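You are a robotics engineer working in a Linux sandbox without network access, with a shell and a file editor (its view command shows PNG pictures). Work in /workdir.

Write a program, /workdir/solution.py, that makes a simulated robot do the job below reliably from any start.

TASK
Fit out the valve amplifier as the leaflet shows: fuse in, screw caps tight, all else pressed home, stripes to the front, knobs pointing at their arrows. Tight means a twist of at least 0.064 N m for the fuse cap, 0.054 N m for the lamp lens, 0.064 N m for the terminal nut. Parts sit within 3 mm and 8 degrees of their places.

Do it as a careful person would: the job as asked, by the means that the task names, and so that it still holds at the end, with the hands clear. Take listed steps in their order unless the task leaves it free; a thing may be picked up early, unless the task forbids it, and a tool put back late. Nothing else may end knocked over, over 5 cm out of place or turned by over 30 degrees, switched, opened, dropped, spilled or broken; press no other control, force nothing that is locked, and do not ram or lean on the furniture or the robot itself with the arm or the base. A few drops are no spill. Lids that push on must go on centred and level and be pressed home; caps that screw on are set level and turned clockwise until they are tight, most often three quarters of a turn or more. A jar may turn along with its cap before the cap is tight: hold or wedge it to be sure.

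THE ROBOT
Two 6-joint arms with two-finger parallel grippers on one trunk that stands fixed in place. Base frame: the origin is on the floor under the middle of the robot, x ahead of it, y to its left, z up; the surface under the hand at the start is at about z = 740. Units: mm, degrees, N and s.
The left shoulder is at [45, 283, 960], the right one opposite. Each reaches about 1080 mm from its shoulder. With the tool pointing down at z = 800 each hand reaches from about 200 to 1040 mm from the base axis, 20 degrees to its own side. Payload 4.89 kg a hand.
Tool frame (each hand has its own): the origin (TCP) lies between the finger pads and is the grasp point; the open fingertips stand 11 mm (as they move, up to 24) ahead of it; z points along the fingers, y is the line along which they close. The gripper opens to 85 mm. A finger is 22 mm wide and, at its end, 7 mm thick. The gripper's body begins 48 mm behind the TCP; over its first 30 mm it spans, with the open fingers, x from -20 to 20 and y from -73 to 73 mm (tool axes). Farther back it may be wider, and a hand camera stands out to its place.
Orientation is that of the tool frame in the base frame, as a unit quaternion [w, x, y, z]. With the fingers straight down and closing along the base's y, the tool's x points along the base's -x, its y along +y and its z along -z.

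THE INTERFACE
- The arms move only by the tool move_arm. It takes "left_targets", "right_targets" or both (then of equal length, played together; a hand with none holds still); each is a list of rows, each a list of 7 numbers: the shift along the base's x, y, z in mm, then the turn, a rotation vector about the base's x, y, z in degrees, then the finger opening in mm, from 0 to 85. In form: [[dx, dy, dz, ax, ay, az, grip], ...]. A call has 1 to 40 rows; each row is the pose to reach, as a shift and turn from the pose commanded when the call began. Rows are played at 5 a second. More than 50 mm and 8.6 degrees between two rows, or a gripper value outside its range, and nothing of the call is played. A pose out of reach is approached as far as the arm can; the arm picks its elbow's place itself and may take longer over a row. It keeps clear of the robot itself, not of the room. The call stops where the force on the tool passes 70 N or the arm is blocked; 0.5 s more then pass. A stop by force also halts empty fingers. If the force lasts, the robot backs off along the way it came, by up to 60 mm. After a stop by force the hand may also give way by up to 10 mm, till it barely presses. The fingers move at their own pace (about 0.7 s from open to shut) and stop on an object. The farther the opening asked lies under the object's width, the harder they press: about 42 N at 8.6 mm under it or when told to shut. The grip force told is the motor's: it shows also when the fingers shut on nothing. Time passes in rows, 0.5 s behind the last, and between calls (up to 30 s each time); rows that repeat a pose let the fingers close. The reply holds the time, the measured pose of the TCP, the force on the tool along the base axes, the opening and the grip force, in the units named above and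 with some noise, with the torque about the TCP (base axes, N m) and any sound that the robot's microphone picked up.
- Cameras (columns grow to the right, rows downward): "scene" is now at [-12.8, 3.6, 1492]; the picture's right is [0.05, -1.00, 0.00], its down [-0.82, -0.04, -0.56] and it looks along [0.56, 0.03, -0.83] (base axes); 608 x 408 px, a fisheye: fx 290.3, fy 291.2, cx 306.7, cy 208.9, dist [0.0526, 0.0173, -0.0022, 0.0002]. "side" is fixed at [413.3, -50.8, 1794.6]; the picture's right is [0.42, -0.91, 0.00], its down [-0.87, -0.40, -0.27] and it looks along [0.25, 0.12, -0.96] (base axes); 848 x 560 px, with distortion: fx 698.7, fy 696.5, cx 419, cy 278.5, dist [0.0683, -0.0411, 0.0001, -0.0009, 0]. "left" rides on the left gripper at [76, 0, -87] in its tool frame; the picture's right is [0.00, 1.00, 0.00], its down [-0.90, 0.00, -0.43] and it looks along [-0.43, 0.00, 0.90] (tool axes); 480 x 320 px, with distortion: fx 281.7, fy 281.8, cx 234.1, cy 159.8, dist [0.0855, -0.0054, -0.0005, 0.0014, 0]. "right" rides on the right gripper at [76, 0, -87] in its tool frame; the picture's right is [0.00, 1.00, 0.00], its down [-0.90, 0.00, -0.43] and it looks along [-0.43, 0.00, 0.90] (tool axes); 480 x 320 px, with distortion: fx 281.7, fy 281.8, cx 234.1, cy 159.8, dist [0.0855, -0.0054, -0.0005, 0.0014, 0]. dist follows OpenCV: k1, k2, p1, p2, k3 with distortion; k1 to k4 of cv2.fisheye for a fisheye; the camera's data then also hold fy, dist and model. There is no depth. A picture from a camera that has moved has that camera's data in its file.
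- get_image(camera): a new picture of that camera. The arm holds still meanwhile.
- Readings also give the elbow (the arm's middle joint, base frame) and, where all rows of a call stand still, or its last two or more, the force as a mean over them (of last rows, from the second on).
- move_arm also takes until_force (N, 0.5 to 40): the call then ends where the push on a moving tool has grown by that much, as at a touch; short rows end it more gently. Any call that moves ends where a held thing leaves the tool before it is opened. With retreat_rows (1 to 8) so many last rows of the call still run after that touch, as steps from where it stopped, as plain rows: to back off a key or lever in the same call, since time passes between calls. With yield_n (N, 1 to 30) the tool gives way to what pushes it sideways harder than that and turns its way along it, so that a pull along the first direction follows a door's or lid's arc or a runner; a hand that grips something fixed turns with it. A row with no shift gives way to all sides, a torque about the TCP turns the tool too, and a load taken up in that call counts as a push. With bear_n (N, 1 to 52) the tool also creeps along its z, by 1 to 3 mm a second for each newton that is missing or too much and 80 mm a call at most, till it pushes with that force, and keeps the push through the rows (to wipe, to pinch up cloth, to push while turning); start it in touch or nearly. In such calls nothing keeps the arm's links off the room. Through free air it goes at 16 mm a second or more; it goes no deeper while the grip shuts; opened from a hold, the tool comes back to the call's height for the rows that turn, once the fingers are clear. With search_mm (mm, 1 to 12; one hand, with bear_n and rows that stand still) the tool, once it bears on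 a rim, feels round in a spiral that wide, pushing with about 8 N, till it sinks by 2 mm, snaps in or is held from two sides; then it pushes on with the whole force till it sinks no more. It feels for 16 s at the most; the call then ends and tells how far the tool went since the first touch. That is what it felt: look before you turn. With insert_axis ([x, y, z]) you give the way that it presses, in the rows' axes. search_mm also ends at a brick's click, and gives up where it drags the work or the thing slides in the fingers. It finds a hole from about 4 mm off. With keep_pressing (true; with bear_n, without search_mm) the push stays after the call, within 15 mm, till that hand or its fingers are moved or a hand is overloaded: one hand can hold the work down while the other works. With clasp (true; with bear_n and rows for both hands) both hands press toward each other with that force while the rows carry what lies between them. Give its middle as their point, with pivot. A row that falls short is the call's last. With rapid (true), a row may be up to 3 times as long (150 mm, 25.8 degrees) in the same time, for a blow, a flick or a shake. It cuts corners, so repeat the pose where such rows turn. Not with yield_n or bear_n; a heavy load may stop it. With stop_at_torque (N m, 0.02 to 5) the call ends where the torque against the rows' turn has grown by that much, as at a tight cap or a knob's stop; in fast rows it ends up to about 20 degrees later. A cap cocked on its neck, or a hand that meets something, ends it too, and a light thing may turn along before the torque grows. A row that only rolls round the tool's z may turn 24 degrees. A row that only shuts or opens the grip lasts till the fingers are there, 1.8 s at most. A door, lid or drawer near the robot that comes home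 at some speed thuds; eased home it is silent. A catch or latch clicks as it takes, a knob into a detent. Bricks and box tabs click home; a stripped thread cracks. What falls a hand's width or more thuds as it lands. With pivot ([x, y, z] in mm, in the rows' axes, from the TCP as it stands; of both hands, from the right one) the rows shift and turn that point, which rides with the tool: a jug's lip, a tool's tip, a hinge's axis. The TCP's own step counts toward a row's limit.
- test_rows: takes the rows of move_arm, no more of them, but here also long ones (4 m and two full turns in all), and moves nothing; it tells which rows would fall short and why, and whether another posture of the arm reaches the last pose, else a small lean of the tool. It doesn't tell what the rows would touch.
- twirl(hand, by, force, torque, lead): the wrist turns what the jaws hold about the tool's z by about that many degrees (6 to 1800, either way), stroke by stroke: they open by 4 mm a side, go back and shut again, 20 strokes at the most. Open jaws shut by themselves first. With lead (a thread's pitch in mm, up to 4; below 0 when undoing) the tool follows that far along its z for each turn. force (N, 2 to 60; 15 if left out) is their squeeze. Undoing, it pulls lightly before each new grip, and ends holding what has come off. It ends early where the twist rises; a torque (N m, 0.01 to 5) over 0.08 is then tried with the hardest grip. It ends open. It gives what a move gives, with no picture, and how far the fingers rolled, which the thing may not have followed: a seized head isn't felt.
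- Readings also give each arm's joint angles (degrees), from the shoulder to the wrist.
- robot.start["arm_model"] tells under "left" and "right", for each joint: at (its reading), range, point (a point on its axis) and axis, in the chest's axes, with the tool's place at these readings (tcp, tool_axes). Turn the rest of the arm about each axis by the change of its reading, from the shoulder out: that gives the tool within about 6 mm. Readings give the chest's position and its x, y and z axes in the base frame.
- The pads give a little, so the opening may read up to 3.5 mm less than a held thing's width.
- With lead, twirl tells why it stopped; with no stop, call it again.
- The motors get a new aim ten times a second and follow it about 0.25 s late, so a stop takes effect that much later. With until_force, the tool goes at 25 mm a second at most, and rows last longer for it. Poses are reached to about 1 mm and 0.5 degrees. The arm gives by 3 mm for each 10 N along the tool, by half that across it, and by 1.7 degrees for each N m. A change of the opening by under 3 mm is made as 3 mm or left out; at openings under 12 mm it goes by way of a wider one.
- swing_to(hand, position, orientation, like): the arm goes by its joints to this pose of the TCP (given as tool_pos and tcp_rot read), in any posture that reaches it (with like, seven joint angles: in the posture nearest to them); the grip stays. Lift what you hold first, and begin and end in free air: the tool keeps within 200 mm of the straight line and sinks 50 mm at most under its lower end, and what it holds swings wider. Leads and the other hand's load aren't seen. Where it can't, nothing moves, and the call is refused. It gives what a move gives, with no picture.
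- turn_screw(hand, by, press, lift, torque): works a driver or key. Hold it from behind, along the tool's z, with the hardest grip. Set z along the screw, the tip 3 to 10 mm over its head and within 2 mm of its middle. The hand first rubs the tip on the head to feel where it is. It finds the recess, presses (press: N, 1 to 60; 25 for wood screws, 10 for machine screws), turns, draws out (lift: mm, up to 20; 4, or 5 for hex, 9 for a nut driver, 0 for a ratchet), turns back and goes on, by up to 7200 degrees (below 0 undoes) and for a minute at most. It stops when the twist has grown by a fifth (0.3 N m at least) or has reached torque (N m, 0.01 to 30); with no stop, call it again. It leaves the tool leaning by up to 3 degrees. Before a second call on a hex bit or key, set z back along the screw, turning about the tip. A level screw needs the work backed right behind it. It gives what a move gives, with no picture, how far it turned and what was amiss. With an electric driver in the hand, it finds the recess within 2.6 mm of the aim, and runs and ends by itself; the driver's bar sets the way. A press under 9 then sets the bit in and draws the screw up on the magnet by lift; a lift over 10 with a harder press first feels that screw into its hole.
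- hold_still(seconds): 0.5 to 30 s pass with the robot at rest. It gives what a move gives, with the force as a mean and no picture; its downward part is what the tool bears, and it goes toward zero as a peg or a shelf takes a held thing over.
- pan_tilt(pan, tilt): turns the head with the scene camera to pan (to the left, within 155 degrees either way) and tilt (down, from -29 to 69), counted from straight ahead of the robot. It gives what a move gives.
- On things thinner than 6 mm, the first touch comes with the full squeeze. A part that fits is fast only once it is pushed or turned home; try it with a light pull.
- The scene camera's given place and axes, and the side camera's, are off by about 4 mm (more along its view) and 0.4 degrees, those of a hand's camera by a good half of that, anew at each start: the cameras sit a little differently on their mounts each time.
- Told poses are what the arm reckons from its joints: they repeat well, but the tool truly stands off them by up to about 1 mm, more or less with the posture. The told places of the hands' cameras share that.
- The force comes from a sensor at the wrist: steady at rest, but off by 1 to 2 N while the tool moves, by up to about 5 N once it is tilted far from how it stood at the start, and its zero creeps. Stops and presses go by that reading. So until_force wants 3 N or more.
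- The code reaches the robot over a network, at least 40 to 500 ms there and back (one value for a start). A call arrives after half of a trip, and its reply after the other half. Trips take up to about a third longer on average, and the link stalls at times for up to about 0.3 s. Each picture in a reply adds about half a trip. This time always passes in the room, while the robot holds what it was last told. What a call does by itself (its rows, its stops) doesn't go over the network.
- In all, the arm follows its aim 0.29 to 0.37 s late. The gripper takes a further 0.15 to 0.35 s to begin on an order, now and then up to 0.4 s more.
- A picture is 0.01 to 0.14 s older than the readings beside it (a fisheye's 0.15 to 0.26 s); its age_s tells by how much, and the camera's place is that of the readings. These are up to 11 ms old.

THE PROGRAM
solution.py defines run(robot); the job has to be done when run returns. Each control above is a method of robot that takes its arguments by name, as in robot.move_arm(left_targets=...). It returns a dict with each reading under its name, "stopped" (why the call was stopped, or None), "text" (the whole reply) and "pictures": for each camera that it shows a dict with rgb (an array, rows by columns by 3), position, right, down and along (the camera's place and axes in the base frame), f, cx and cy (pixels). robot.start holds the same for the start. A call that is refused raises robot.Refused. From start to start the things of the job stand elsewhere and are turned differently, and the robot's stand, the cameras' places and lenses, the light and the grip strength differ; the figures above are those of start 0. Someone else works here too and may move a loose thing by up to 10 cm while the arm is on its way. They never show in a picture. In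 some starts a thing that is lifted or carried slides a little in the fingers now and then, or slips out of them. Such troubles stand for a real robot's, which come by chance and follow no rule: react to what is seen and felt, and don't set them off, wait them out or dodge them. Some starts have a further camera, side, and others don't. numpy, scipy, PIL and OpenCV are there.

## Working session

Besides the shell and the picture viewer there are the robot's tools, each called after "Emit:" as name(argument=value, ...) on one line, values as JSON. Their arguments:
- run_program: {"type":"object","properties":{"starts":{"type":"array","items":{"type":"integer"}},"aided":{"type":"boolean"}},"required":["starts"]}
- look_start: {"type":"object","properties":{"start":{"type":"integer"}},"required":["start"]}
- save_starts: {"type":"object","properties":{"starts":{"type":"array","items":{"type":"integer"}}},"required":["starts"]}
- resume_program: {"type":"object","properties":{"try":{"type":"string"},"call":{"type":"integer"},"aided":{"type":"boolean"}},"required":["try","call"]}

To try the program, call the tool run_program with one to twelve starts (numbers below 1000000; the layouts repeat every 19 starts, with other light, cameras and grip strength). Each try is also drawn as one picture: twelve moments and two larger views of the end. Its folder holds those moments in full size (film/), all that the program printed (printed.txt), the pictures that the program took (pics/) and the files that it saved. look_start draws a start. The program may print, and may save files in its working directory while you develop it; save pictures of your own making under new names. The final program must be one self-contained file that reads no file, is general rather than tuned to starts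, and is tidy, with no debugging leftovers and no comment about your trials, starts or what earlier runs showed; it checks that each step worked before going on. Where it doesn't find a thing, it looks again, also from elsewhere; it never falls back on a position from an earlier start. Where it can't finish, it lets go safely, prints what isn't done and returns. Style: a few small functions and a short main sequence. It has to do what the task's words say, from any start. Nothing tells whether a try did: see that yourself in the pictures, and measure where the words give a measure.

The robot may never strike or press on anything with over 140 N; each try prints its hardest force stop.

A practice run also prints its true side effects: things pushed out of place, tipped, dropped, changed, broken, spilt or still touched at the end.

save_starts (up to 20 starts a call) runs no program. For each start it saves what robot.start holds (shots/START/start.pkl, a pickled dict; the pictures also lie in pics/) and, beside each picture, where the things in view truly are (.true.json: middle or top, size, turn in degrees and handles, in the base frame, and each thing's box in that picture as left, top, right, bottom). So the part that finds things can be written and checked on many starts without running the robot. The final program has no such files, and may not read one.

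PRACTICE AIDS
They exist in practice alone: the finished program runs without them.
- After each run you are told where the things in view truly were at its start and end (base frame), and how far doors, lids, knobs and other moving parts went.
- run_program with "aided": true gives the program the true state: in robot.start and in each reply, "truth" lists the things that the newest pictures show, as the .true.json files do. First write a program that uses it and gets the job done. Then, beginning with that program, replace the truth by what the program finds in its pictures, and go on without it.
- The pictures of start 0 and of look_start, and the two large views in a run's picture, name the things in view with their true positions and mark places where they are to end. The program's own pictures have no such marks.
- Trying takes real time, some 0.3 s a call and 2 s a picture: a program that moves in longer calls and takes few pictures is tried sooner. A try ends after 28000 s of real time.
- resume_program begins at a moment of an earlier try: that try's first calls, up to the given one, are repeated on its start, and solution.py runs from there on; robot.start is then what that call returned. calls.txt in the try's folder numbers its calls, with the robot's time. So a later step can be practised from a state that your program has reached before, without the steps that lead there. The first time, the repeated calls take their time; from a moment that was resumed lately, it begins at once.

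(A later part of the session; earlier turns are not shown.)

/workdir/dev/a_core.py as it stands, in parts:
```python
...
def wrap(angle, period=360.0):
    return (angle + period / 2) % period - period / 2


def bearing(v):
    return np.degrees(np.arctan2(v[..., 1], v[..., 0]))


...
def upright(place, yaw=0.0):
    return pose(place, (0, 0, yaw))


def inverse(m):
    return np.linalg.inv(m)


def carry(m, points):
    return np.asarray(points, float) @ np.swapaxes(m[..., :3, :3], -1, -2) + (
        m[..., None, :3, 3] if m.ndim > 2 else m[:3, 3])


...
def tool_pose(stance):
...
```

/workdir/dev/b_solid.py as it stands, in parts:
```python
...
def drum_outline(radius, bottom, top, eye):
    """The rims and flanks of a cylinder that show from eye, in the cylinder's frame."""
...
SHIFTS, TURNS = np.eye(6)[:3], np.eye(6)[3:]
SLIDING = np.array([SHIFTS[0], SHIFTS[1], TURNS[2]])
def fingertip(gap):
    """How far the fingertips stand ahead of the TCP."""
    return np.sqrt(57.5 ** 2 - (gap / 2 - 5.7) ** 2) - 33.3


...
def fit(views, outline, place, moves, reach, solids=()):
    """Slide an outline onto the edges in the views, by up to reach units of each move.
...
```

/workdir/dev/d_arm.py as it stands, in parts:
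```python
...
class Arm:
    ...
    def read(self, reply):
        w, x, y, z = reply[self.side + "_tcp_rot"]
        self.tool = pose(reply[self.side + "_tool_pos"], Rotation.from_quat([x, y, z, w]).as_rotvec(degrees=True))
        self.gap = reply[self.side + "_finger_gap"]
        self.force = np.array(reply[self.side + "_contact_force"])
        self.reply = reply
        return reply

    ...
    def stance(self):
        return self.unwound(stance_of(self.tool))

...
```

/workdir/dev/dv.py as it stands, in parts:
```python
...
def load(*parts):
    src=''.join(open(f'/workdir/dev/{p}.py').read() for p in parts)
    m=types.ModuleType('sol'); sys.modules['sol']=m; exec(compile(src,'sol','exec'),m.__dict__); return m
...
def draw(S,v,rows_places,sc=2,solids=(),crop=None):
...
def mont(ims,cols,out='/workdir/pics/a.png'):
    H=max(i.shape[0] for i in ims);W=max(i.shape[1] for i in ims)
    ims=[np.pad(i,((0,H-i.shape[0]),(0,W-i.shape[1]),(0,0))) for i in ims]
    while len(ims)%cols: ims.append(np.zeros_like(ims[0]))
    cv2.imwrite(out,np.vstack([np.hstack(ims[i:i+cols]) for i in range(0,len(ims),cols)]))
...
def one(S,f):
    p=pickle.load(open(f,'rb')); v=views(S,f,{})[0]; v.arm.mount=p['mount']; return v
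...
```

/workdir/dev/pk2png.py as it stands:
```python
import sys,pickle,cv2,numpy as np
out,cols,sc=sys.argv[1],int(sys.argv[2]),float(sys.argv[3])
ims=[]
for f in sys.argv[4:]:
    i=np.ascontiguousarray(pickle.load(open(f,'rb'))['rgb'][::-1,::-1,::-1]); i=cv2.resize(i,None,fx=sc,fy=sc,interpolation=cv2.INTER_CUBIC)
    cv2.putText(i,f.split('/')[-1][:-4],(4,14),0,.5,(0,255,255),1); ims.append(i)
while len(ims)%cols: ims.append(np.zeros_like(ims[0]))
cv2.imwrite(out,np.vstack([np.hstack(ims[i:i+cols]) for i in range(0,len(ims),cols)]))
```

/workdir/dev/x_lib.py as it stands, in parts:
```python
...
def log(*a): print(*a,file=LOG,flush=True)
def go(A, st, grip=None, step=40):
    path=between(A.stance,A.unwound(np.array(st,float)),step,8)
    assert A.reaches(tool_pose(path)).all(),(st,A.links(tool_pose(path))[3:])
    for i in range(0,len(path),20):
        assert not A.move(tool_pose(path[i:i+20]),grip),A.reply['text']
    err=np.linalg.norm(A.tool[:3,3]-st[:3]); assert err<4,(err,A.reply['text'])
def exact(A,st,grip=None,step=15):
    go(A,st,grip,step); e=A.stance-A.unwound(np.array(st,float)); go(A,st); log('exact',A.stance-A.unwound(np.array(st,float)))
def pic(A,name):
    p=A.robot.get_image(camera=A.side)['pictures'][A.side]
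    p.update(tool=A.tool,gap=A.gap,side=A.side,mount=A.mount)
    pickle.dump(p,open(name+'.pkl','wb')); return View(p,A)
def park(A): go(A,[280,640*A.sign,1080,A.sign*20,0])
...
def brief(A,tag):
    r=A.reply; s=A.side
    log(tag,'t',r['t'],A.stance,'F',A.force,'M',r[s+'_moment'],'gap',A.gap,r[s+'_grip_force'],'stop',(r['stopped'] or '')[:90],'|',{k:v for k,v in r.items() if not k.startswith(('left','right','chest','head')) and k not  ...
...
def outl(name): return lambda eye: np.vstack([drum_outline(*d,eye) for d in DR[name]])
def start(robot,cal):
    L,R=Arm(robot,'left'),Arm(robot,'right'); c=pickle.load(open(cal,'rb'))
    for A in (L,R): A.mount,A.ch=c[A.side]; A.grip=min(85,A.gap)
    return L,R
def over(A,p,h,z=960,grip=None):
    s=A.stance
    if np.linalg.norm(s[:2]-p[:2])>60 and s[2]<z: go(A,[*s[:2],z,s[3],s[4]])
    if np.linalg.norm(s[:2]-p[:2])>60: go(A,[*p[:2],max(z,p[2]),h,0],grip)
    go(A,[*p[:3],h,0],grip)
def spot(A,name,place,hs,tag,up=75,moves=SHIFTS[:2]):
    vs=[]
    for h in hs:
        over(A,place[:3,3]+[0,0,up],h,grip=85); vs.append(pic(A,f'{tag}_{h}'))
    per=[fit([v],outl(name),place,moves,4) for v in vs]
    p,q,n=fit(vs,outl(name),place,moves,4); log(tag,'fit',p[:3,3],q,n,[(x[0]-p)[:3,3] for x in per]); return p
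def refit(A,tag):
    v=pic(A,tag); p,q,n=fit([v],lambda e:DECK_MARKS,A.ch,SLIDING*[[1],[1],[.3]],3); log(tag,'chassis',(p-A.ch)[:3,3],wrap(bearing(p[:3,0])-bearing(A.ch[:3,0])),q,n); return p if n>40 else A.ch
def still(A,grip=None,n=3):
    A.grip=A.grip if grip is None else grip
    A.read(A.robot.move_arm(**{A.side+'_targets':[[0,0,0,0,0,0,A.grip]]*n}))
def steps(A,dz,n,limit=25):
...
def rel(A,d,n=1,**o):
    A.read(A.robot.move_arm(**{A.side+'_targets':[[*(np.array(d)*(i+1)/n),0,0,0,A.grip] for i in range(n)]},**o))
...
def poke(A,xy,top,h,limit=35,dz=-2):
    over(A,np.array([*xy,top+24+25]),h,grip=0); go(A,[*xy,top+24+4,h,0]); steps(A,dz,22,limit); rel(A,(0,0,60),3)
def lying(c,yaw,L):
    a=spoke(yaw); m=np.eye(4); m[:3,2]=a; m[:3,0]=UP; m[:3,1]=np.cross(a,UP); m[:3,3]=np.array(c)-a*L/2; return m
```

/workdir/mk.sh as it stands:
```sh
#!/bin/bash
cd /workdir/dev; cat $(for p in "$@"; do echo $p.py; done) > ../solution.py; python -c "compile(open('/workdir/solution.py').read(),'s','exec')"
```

View /workdir/pics/a.png

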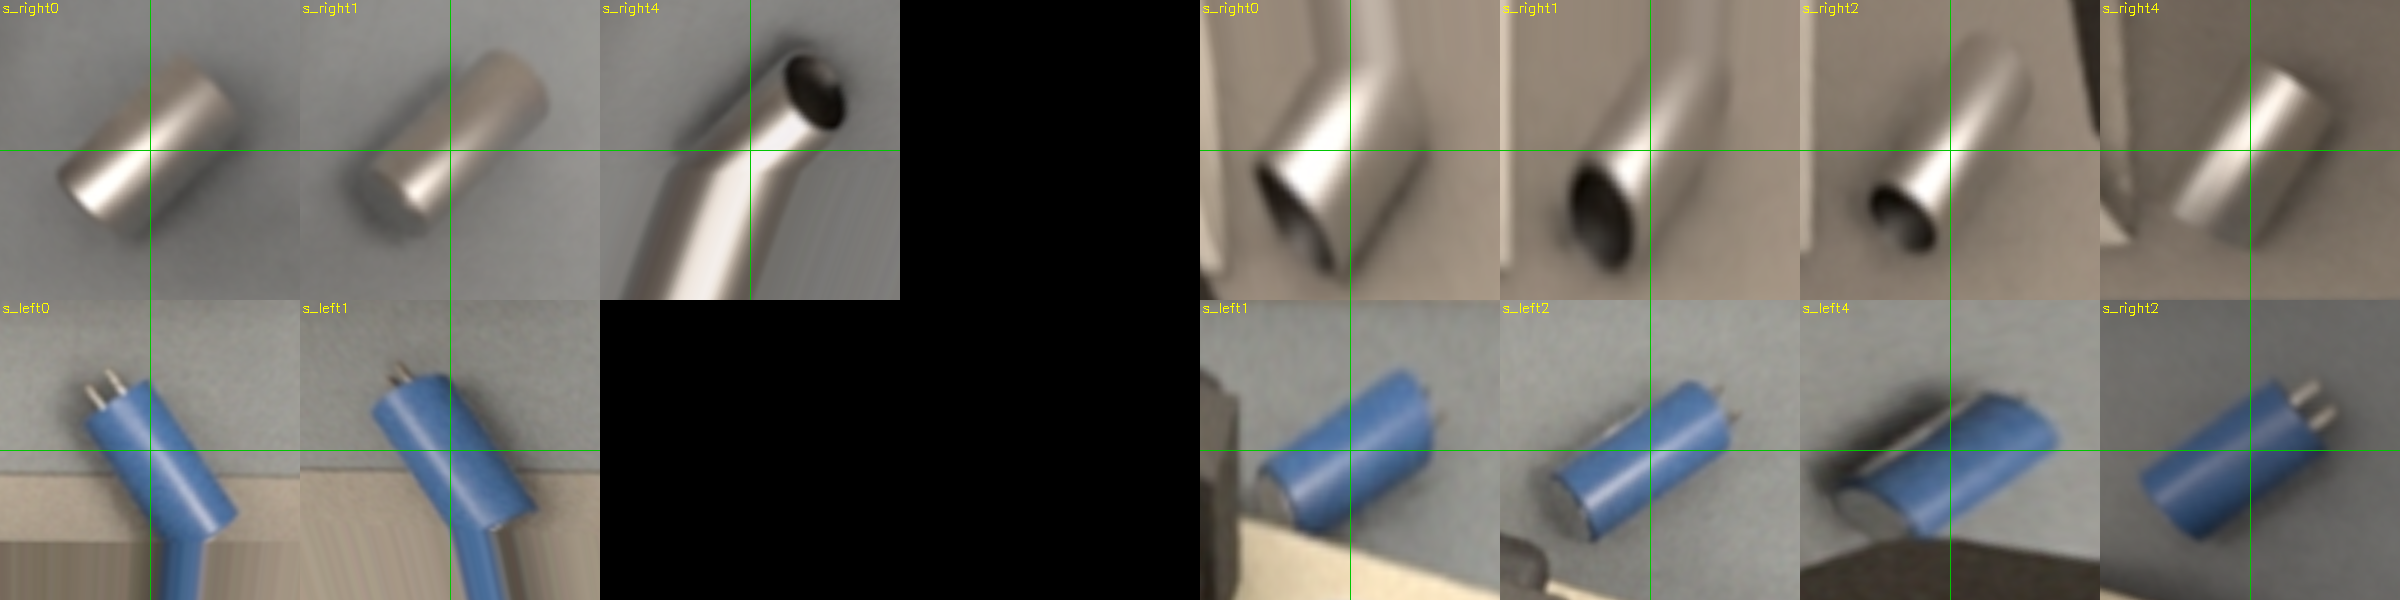

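```bash
cd /workdir/dev && cat > x_f.py <<'EOF'
def standup(A,name,c,up,Lg,lean,dest,h2,w,d):
    p=lying(c,up,Lg); vs=[]
    for h in (up,up+(90 if wrap(up)<0 else -90)):
        over(A,np.array([*c[:2],900]),h,grip=85); vs.append(pic(A,f'{name}_{h}'))
    p,q,n=fit(vs,outl(name),p,SLIDING*[[1],[1],[1.5]],7); log(name,carry(p,(0,0,Lg/2)),bearing(p[:3,2]),q,n)
    up=bearing(p[:3,2]); T=tool_pose([0,0,0,up,lean]); tip=carry(p,(0,0,Lg-d)); tip[2]=740+2.5+11*abs(np.sin(np.radians(lean)))
    st=np.array([*(tip-T[:3,2]*fingertip(w)),up,lean])
    go(A,st+[0,0,120,0,0],w+16); exact(A,st); still(A,0,6); brief(A,'grip'); G=inverse(A.tool)@p
    rel(A,(0,0,40),3); pic(A,name+'_held'); go(A,st+[0,0,200,0,0])
    T=tool_pose([0,0,0,h2,lean+90]); st=np.array([*(np.array(dest)-(T@G)[:3,3]),h2,lean+90])
    go(A,[*st[:2],960,h2,0]); go(A,st+[0,0,120,0,0]); pic(A,name+'_turned'); exact(A,st+[0,0,14,0,0]); log('home',st[2]); steps(A,-2,12,3)
    still(A,w+14,5); rel(A,(0,0,60),4); pic(A,name+'_stood'); go(A,[*st[:2],960,h2,0])
def insert(A,name,p,h,tip,w,seat,h2,top,lead,tag):
    z=p[2,3]
    exact(A,[*p[:2,3],z+tip+fingertip(w),h,0],w+14); still(A,0,6); brief(A,'grip'); dz=A.tool[2,3]-z
    rel(A,(0,0,40),3); pic(A,tag+'_held')
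    s=carry(A.ch,(*seat,50)); over(A,s+[0,0,dz+lead+25],h2,z=1000); ch=refit(A,tag+'_ch'); s=carry(ch,(*seat,50))
    exact(A,[*s[:2],s[2]+dz+lead+3,h2,0]); log('home',790+dz); steps(A,-2,52,36); pic(A,tag+'_in')
    go(A,A.stance+[0,0,12,0,0]) if 0 else rel(A,(0,0,12),2); still(A,w+12,5); rel(A,(0,0,75),3); pic(A,tag+'_on')
    poke(A,s[:2],790+top+2,h2,40); go(A,[*A.stance[:2],1000,0,0])
def run(robot):
    L,R=start(robot,'/workdir/runs/009_start0/cal.pkl'); cy=bearing(L.ch[:3,0])
    A=L
    p=spot(A,'driver',upright([665,266,760]),(-90,0),'driver',up=150); insert(A,'driver',p,0,22,21,(29,-3),cy+90,50,11,'driver')
    standup(A,'capacitor',(503,271,753.5),-145,54,-45,(665,334,760),0,27,22)
    p=spot(A,'capacitor',upright([665,334,760]),(-140,-90,90,0),'cap',up=110)
    go(A,[600,300,1000,0,0]); park(A)
    A=R
    standup(A,'can',(606,-193,755),134,58,-35,(560,-200,740),30,30,22)
    p=spot(A,'can',upright([560,-200,740]),(90,0),'can2',up=120)
    insert(A,'can',p,0,30,30,(29,-3),cy+90,58,52,'can')
    park(A)
EOF
../mk.sh a_core b_solid c_things d_arm x_lib x_f
```

```text
(no output)
```

Emit:
resume_program(try="009_start0", call=34)

```text
start 0: the program crashed; ended at 229 s after 110 calls; force stops 0; side effects: va can1 is still touched; picture: runs/014_start0/film.png
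truly, at the start (base frame, mm): amplifier chassis middle [644.0, 51.0, 793.0], turned -106.0 degrees; cartridge fuse middle [595.0, 334.0, 760.0], turned 90.0 degrees; output valve middle [805.0, 266.0, 807.0], turned 90.0 degrees; output valve middle [805.0, 334.0, 807.0], turned 90.0 degrees; rectifier valve middle [735.0, 266.0, 796.0], turned 90.0 degrees; driver valve middle [595.0, 266.0, 780.0], turned 90.0 degrees; driver valve middle [665.0, 266.0, 780.0], turned 90.0 degrees; filter capacitor middle [807.0, 73.0, 754.0], turned 50.0 degrees; filter capacitor middle [506.0, 273.0, 754.0], turned 125.0 degrees; screening can middle [923.0, -148.0, 755.0], turned 147.0 degrees; screening can middle [606.0, -193.0, 755.0], turned -46.0 degrees; pointer knob middle [803.0, -140.0, 748.0], turned 160.0 degrees; pointer knob middle [691.0, -284.0, 748.0], turned -111.0 degrees; pointer knob middle [804.0, -208.0, 748.0], turned -62.0 degrees; fuse cap middle [751.0, -163.0, 753.0], turned -111.0 degrees; lamp lens middle [831.0, -46.0, 749.0], turned 180.0 degrees
truly, at the end (base frame, mm): amplifier chassis middle [644.0, 51.0, 793.0], turned -106.0 degrees; cartridge fuse middle [595.0, 334.0, 760.0], turned 90.0 degrees; output valve middle [805.0, 266.0, 807.0], turned 90.0 degrees; output valve middle [805.0, 334.0, 807.0], turned 90.0 degrees; rectifier valve middle [735.0, 266.0, 796.0], turned 90.0 degrees; driver valve middle [595.0, 266.0, 780.0], turned 90.0 degrees; driver valve middle [633.0, 24.0, 810.0], turned 74.0 degrees; filter capacitor middle [807.0, 73.0, 754.0], turned 50.0 degrees; filter capacitor middle [666.0, 334.0, 781.0], turned -140.0 degrees; screening can middle [923.0, -148.0, 755.0], turned 147.0 degrees; screening can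 middle [541.0, -211.0, 937.0], turned -148.0 degrees; pointer knob middle [803.0, -140.0, 748.0], turned 160.0 degrees; pointer knob middle [691.0, -284.0, 748.0], turned -111.0 degrees; pointer knob middle [804.0, -208.0, 748.0], turned -62.0 degrees; fuse cap middle [751.0, -163.0, 753.0], turned -111.0 degrees; lamp lens middle [831.0, -46.0, 749.0], turned 180.0 degrees
Traceback (most recent call last):
  File "solution.py", line 543, in run
    standup(A,'can',(606,-193,755),134,58,-35,(560,-200,740),30,30,22)
    ~~~~~~~^^^^^^^^^^^^^^^^^^^^^^^^^^^^^^^^^^^^^^^^^^^^^^^^^^^^^^^^^^^
  File "solution.py", line 525, in standup
    go(A,[*st[:2],960,h2,0]); go(A,st+[0,0,120,0,0]); pic(A,name+'_turned'); exact(A,st+[0,0,14,0,0]); log('home',st[2]); steps(A,-2,12,3)
                              ~~^^^^^^^^^^^^^^^^^^^^
  File "solution.py", line 449, in go
    assert A.reaches(tool_pose(path)).all(),(st,A.links(tool_pose(path))[3:])
           ~~~~~~~~~~~~~~~~~~~~~~~~~~~~~~^^
AssertionError: (array([ 548.69, -206.58,  909.34,   30.  ,   55.  ]), (array([442.07, 401.93, 362.48, 324.92, 291.04, 263.35, 245.12]), array([-22.18, -23.14, -23.78, -24.01, -23.7 , -22.71, -20.86]), array([ 7.66,  6.08,  4.35,  2.46,  0.46, -1.59, -3.6 ])))
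```

```bash
cd /workdir && R=runs/014_start0; cat $R/log.txt | cut -c1-820; python dev/pk2png.py pics/a.png 4 1 $R/capacitor_{held,turned,stood}.pkl $R/cap_{-140,-90,90,0}.pkl $R/can_{held,turned,stood,ch,on}.pkl
```

```text
driver fit [664.23 265.1  760.  ] 0.5297176839377499 84 [array([-0.29, -0.11,  0.  ]), array([0.21, 0.24, 0.  ])]
exact [-0.13 -0.1  -1.2  -0.11  0.11]
grip t 75.3 [664.1  265.   804.7   -0.11   0.11] F [ 0.   0.7 -0.5] M [-0.09, 0.0, 0.02] gap 20.3 42.0 stop  | {}
driver_ch chassis [0.15 0.15 0.  ] 0.044139805132999754 0.6863301985954304 166
exact [-0.28 -0.69 -0.1  -0.2   0.11]
home 834.7
    847.3:0.1 845.2:0.7 844.1:2.7 842.8:5.0 841.9:6.8 840.7:8.3 840.2:11.0(-1,2) 839.2:14.7(-2,2) 834.9:12.0(-1,2) [heard=snap] 834.9:12.3(-1,2) 834.9:16.6(-2,2) 834.9:20.9(-3,3) 834.9:25.2(-4,4) 834.9:29.4(-5,4) 834.9:33.7(-6,5) 834.8:38.0(-7,5) [632.2  24.2]
    868.8:0.5 866.7:0.1 864.8:0.3 864.2:4.3 864.0:8.6(-1,1) 864.0:12.6(-2,1) 864.0:16.8(-3,2) 864.0:20.7(-2,2) 864.0:24.7(-3,3) 863.9:28.8(-4,3) 863.9:31.3(-4,2) 863.9:37.0(-6,3) 863.9:40.7(-6,4) [633.   23.7]
capacitor [500.45 268.77 753.5 ] -145.06860357318658 0.5325662229441794 141
exact [ 0.17  0.48 -0.11 -0.09  0.06]
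grip t 153.7 [ 482.8   256.8   767.   -145.3   -44.92] F [-0.8  2.  -1.2] M [-0.15, -0.2, -0.22] gap 26.9 42.0 stop  | {}
exact [-0.16  0.27 -0.14 -0.36  0.03]
home 808.3438845725743
    820.0:0.3 818.1:0.4 816.0:0.5 813.8:-0.3 811.9:0.0 809.9:0.2 809.5:2.6 809.4:7.6 [651.1 334.2]
cap fit [665.33 333.88 760.  ] 0.558731198479067 264 [array([-0.32, -0.19,  0.  ]), array([-0.05, -0.16,  0.  ]), array([ 0.09, -0.11,  0.  ]), array([ 0.19, -0.03,  0.  ])]
can [ 605.99 -193.87  755.  ] 133.31473083804474 0.3471529586863373 142
exact [ 0.04 -0.11  0.09  0.11  0.01]
grip t 222.2 [ 592.   -179.1   768.1   133.42  -34.99] F [0.  0.2 1.3] M [0.04, 0.06, -0.02] gap 30.4 41.5 stop  | {}
Traceback (most recent call last):
  File "/workdir/dev/pk2png.py", line 5, in <module>
    i=np.ascontiguousarray(pickle.load(open(f,'rb'))['rgb'][::-1,::-1,::-1]); i=cv2.resize(i,None,fx=sc,fy=sc,interpolation=cv2.INTER_CUBIC)
                                       ~~~~^^^^^^^^
FileNotFoundError: [Errno 2] No such file or directory: 'runs/014_start0/can_turned.pkl'
```

View /workdir/pics/a.png

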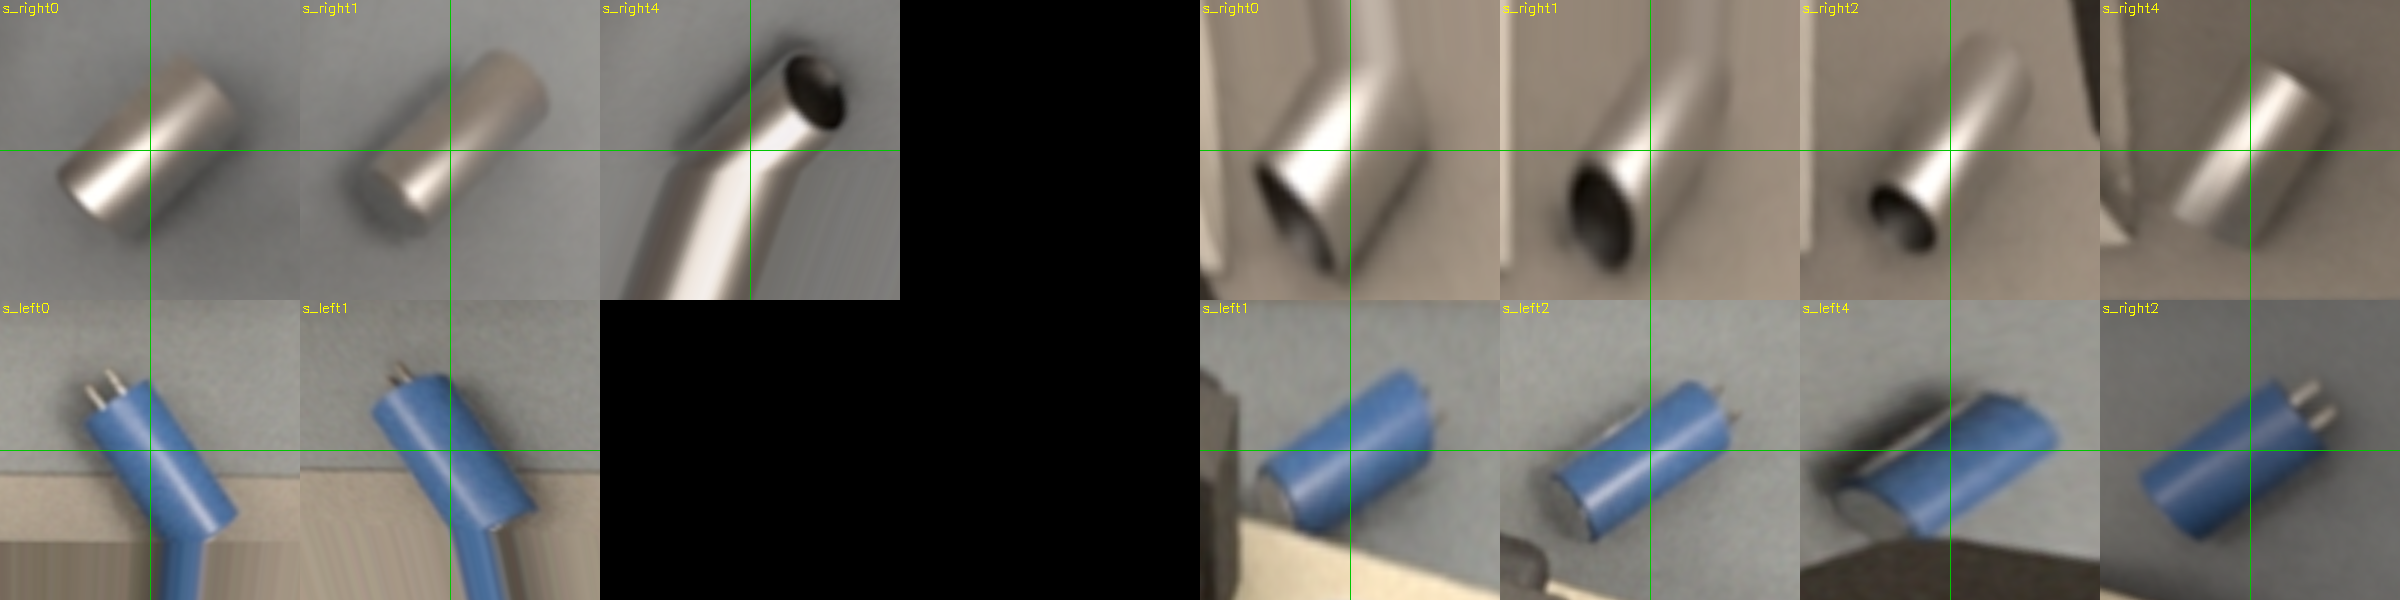

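```bash
cd /workdir/dev && tail -16 ../runs/014_start0/calls.txt | tr '\n' ';'; python - <<'EOF'
s=open('x_f.py').read()
s=s[:s.index('def run')]+'''def run(robot):
    L,R=start(robot,'/workdir/runs/009_start0/cal.pkl'); cy=bearing(L.ch[:3,0])
    A=R
    standup(A,'can',(606,-193,755),134,58,-35,(680,-200,740),40,30,22)
    p=spot(A,'can',upright([680,-200,740]),(90,0),'can2',up=120)
    insert(A,'can',p,0,30,30,(29,-3),cy+90,58,52,'can')
    park(A)
    A=L
    p=spot(A,'capacitor',upright([665,334,760]),(-140,-50,130),'cap',up=110)
    insert(A,'capacitor',p,130,25,27,(48,58),cy+90+4,54,12,'cap')
    p=spot(A,'output',upright([805,334,760]),(0,-90),'out',up=170)
    insert(A,'output',p,-90,52,43,(88,-3),cy,108,15,'out')
'''
open('x_g.py','w').write(s)
EOF
../mk.sh a_core b_solid c_things d_arm x_lib x_g
```

```text
129 199.5 s get_image;130 201.1 s move_arm;131 204.2 s move_arm;132 208.9 s move_arm;133 210.0 s move_arm;134 210.0 s get_image;135 213.1 s move_arm;136 213.2 s get_image;137 216.3 s move_arm;138 218.8 s move_arm;139 219.7 s move_arm;140 222.2 s move_arm;141 223.5 s move_arm;142 223.6 s get_image;143 225.2 s move_arm;144 228.6 s move_arm;
```

Emit:
resume_program(try="014_start0", call=131)

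```text
start 0: the program ran to its end; ended at 517 s after 229 calls; force stops 0; side effects: none; picture: runs/015_start0/film.png
truly, at the start (base frame, mm): amplifier chassis middle [644.0, 51.0, 793.0], turned -106.0 degrees; cartridge fuse middle [595.0, 334.0, 760.0], turned 90.0 degrees; output valve middle [805.0, 266.0, 807.0], turned 90.0 degrees; output valve middle [805.0, 334.0, 807.0], turned 90.0 degrees; rectifier valve middle [735.0, 266.0, 796.0], turned 90.0 degrees; driver valve middle [595.0, 266.0, 780.0], turned 90.0 degrees; driver valve middle [665.0, 266.0, 780.0], turned 90.0 degrees; filter capacitor middle [807.0, 73.0, 754.0], turned 50.0 degrees; filter capacitor middle [506.0, 273.0, 754.0], turned 125.0 degrees; screening can middle [923.0, -148.0, 755.0], turned 147.0 degrees; screening can middle [606.0, -193.0, 755.0], turned -46.0 degrees; pointer knob middle [803.0, -140.0, 748.0], turned 160.0 degrees; pointer knob middle [691.0, -284.0, 748.0], turned -111.0 degrees; pointer knob middle [804.0, -208.0, 748.0], turned -62.0 degrees; fuse cap middle [751.0, -163.0, 753.0], turned -111.0 degrees; lamp lens middle [831.0, -46.0, 749.0], turned 180.0 degrees
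truly, at the end (base frame, mm): amplifier chassis middle [644.0, 51.0, 793.0], turned -106.0 degrees; output valve middle [805.0, 266.0, 807.0], turned 90.0 degrees; output valve middle [617.0, -33.0, 837.0], turned 74.0 degrees; rectifier valve middle [735.0, 266.0, 796.0], turned 90.0 degrees; driver valve middle [595.0, 266.0, 780.0], turned 90.0 degrees; filter capacitor middle [807.0, 73.0, 754.0], turned 50.0 degrees; filter capacitor middle [689.0, 32.0, 804.0], turned -4.0 degrees; screening can middle [923.0, -148.0, 755.0], turned 147.0 degrees; screening can middle [633.0, 24.0, 819.0], turned -145.0 degrees; pointer knob middle [803.0, -140.0, 748.0], turned 160.0 degrees; pointer knob middle [691.0, -284.0, 748.0], turned -111.0 degrees; pointer knob middle [804.0, -208.0, 748.0], turned -62.0 degrees; fuse cap middle [751.0, -163.0, 753.0], turned -111.0 degrees; lamp lens middle [831.0, -46.0, 749.0], turned 180.0 degrees; terminal nut middle [632.0, -304.0, 748.0], turned 47.0 degrees; terminal nut middle [572.0, -273.0, 748.0], turned -150.0 degrees
```

```bash
cd /workdir && R=runs/015_start0; cat $R/log.txt | cut -c1-820; python dev/pk2png.py pics/a.png 4 1 runs/014_start0/capacitor_{held,turned,stood}.pkl $(ls $R/cap_{-140,-50,ch}.pkl $R/can_{held,turned,ch,on}.pkl $R/out_{ch,on}.pkl)
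```

```text
can [ 605.93 -193.81  755.  ] 133.41132968167307 0.350925360294875 142
exact [0.03 0.26 0.19 0.2  0.22]
grip t 222.1 [ 591.9  -178.6   768.3   133.62  -34.78] F [-0.4  0.7  1.9] M [0.0, 0.01, 0.01] gap 30.4 41.7 stop  | {}
exact [-0.46 -0.12  0.16 -0.2  -0.35]
home 789.7399807740951
    802.0:0.2 799.8:0.5 797.9:0.7 795.8:0.5 793.7:0.2 792.0:0.0 789.9:0.4 789.4:3.9 [ 669.7 -209. ]
can2 fit [ 678.97 -201.32  740.  ] 0.379223787609263 131 [array([ 0.21, -1.07,  0.  ]), array([-0.83,  0.11,  0.  ])]
exact [-0.17 -0.48  0.76 -0.    0.23]
grip t 261.7 [ 678.8  -201.8   794.1    -0.      0.23] F [-0.3  0.3  0. ] M [-0.03, -0.03, -0.01] gap 30.4 41.7 stop  | {}
can_ch chassis [ 0.09 -0.09  0.  ] 0.006317977027663346 0.5887670539372536 233
exact [ 0.33  0.03 -0.01  0.25  0.11]
home 844.1
    897.5:-0.1 895.4:-0.1 893.3:-0.3 891.2:0.2 889.4:-0.1 887.3:-0.2 885.2:-0.2 883.2:-0.1 881.1:-0.3 879.0:0.0 877.1:0.1 875.0:-0.2 872.9:-0.1 870.7:-0.2 869.0:-0.1 866.9:-0.0 864.7:0.2 862.8:-0.0 861.0:-0.1 858.8:-0.2 856.9:-0.1 854.8:-0.0 852.6:-0.1 850.8:0.0 848.8:0.4 847.2:0.3 845.4:0.4 845.3:4.0 845.3:7.9 845.2:11.9(-2,-1) 845.1:15.9(-3,0) 843.9:18.5(-5,-1) [heard=snap] 843.9:22.2(-5,-0) 843.2:24.4(-6,-1) 841.3:24.5(-5,-1) 839.5:24.8(-5,-4) 837.8:25.0(-3,-4) 835.4:25.3(-3,-3) 835.4:28.5(-5,-4) 835.4:32.6(-6,-4) 835.3:36.8(-7,-5) [633.9  23.4]
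    876.4:0.3 874.5:0.2 872.3:-0.0 871.8:3.0 871.6:7.5(-2,1) 871.6:11.5(-3,-2) 871.5:13.8(-3,0) 871.5:17.7(-4,-0) 871.4:21.7(-5,-1) 871.4:25.8(-6,-2) 871.3:29.8(-7,-2) 871.3:33.8(-8,-3) 871.2:37.9(-9,-3) 871.2:41.9(-10,-4) [633.2  23.6]
cap fit [666.91 333.99 760.  ] 0.5306948819929107 195 [array([-0.25, -0.17,  0.  ]), array([ 0.17, -0.43,  0.  ]), array([0.16, 0.09, 0.  ])]
exact [ 0.09  0.21 -0.37 -0.31 -0.1 ]
grip t 378.8 [667.   334.2  808.4  129.69  -0.1 ] F [ 0.   0.6 -0.5] M [-0.08, 0.0, 0.02] gap 26.9 42.0 stop  | {}
cap_ch chassis [0.35 0.16 0.  ] 0.02870628829668931 0.7525313292393239 244
exact [-0.47  0.17 -0.1  -0.39 -0.03]
home 838.4
    852.3:0.1 850.1:0.2 849.0:2.1(1,2) 849.0:5.2(1,2) 848.9:9.0 848.9:12.6(1,2) 848.8:17.1(-2,2) 848.5:20.0(-1,3) 848.1:24.0(-1,3) 848.1:28.6(-2,4) 848.1:32.5(-3,4) 848.0:36.3(-4,5) [685.5 -11.8]
    872.3:0.4 870.6:0.2 868.4:0.6 866.3:0.5 864.4:0.2 862.3:-0.2 860.2:0.1 858.2:0.3 856.1:0.0 853.9:0.0 852.1:0.0 850.3:0.3 848.2:0.5 846.1:0.3 844.4:-0.1 842.0:-0.0 840.0:-0.2 838.1:0.1 835.9:0.1 834.0:0.2 832.0:-0.2 830.2:0.3 [686.1 -10.9]
out fit [804.41 333.41 760.  ] 0.43857273011479336 100 [array([0.28, 0.26, 0.  ]), array([-0.53, -0.46,  0.  ])]
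exact [-0.31  0.39  0.41 -0.08 -0.16]
grip t 458.9 [804.2  333.8  834.7  -90.08  -0.16] F [ 0.5  0.5 -0.4] M [-0.05, 0.07, 0.01] gap 41.6 40.1 stop  | {}
out_ch chassis [0.2  0.32 0.  ] -0.026637641977515614 0.5772381580714088 151
exact [-0.06 -0.27 -1.4  -0.16  0.23]
home 864.7
    880.7:-0.2 878.5:-0.4 877.1:2.0 877.1:6.8(-0,2) 877.0:10.9(-1,2) 877.0:14.6(-1,3) 877.0:17.3(-3,2) 877.0:22.5(-3,2) 877.0:25.2(-4,3) 877.0:29.1(-3,3) 876.9:33.3(-5,4) 876.9:36.8(-4,4) [615.8 -33.2]
    928.6:2.9 928.2:5.3 927.4:8.0 927.5:10.6 926.5:14.2 922.6:9.7 [heard=snap] 922.6:13.2(-2,-1) 922.6:17.5(-3,1) 922.5:20.8(-2,-0) 922.5:25.0(-4,0) 922.5:28.7(-3,1) 922.5:32.6(-4,1) 922.5:36.5(-4,1) 922.5:40.5(-5,2) [616.6 -32.9]
```

View /workdir/pics/a.png

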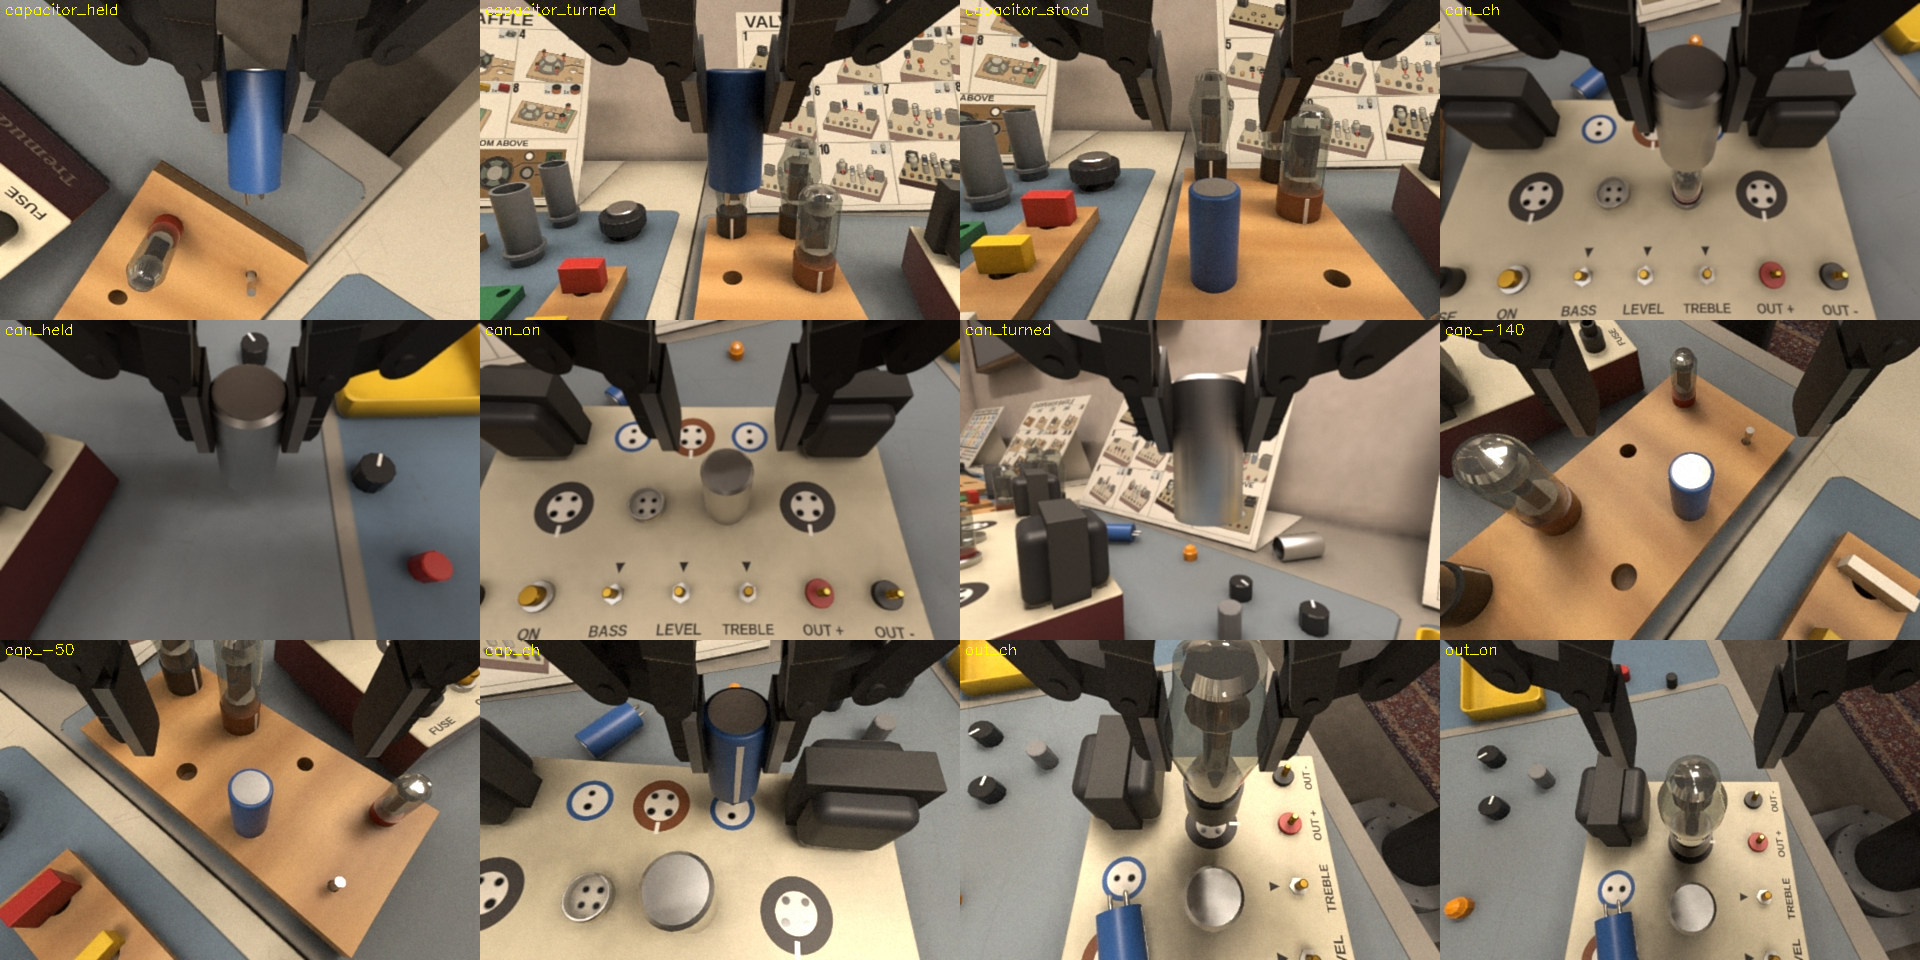

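```bash
cd /workdir/dev
cat > t8.py <<'EOF'
from dv import *
S=load('a_core','b_solid','c_things')
R='/workdir/runs/'
def scan(name,files,pl,rs,hs):
    vs=[one(S,R+f+'.pkl') for f in files]; best=[]
    for r in rs:
        for h in hs:
            o=lambda e:S.drum_outline(r,0,h,e)
            p,q,n=S.fit(vs,o,pl,S.SHIFTS[:2],2); best.append((round(q,2),r,h))
    print(name,[tuple(map(float,b)) for b in sorted(best)[::-1][:5]])
    q,r,h=max(best); o=lambda e:S.drum_outline(r,0,h,e); p,_,_=S.fit(vs,o,pl,S.SHIFTS[:2],2)
    return [draw(S,v,[(o,p)],5,crop=(p[:3,3]+[0,0,h/2],300)) for v in vs[:2]]
ims=[]
ims+=scan('knob',['011_start0/knob0_90','011_start0/knob0_0'],S.upright([691,-284.5,740]),[10.5,11,11.3,11.6],[15,16,17,18])
ims+=scan('nut',['011_start0/nut637_90','011_start0/nut637_0'],S.upright([632.4,-303.4,740]),[7.4,7.7,8,8.3],[14,15,16,17,18])
ims+=scan('fcap',['010_start0/fcap_90','010_start0/fcap_0'],S.upright([750.9,-163.1,740]),[8.7,9,9.3,9.6],[24,25,26,27])
ims+=scan('lens',['011_start0/lens831_90','011_start0/lens831_0'],S.upright([831.2,-46.4,740]),[8.4,8.7,9],[7,8,9,10,11,12])
ims+=scan('cap',['014_start0/cap_90','014_start0/cap_0','014_start0/cap_-90'],S.upright([665.3,333.9,760]),[13,13.3,13.6],[52,53,54,55])
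ims+=scan('can',['015_start0/can2_90','015_start0/can2_0'],S.upright([679,-201.3,740]),[14.4,14.7,15,15.3],[56,57,58,59])
ims+=scan('drv',['012_start0/driver665_-90','012_start0/driver665_0'],S.upright([664.1,265.2,760]),[10,10.3,10.6],[6,7,8,9,10])
ims+=scan('rect',['012_start0/rectifier735_-90','012_start0/rectifier735_0'],S.upright([734.5,265.4,760]),[16.4,16.7,17],[18,20,22,24])
ims+=scan('out',['015_start0/out_-90','015_start0/out_0'],S.upright([804.4,333.4,760]),[16.4,16.7,17],[20,22,24,26,28])
mont(ims,6)
EOF
python t8.py
```

```text
knob [(0.55, 11.0, 17.0), (0.54, 10.5, 18.0), (0.53, 11.0, 16.0), (0.5, 11.0, 18.0), (0.49, 10.5, 17.0)]
nut [(0.65, 7.4, 16.0), (0.61, 7.4, 15.0), (0.59, 7.7, 15.0), (0.59, 7.4, 17.0), (0.56, 7.7, 14.0)]
fcap [(0.51, 9.0, 25.0), (0.48, 9.0, 24.0), (0.46, 9.0, 26.0), (0.45, 9.3, 25.0), (0.45, 8.7, 25.0)]
lens [(0.63, 8.7, 10.0), (0.58, 9.0, 10.0), (0.58, 8.7, 11.0), (0.57, 8.7, 9.0), (0.53, 9.0, 9.0)]
cap [(0.64, 13.3, 54.0), (0.58, 13.3, 55.0), (0.58, 13.3, 53.0), (0.56, 13.0, 55.0), (0.56, 13.0, 54.0)]
can [(0.49, 15.3, 56.0), (0.49, 15.0, 56.0), (0.46, 15.3, 57.0), (0.46, 14.7, 56.0), (0.41, 15.0, 57.0)]
drv [(0.51, 10.3, 10.0), (0.5, 10.3, 9.0), (0.5, 10.0, 10.0), (0.49, 10.0, 9.0), (0.48, 10.3, 8.0)]
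rect [(0.46, 16.7, 22.0), (0.46, 16.7, 20.0), (0.44, 16.7, 24.0), (0.44, 16.7, 18.0), (0.44, 16.4, 20.0)]
out [(0.49, 16.7, 26.0), (0.48, 17.0, 26.0), (0.47, 16.7, 28.0), (0.47, 16.7, 24.0), (0.46, 17.0, 28.0)]
```

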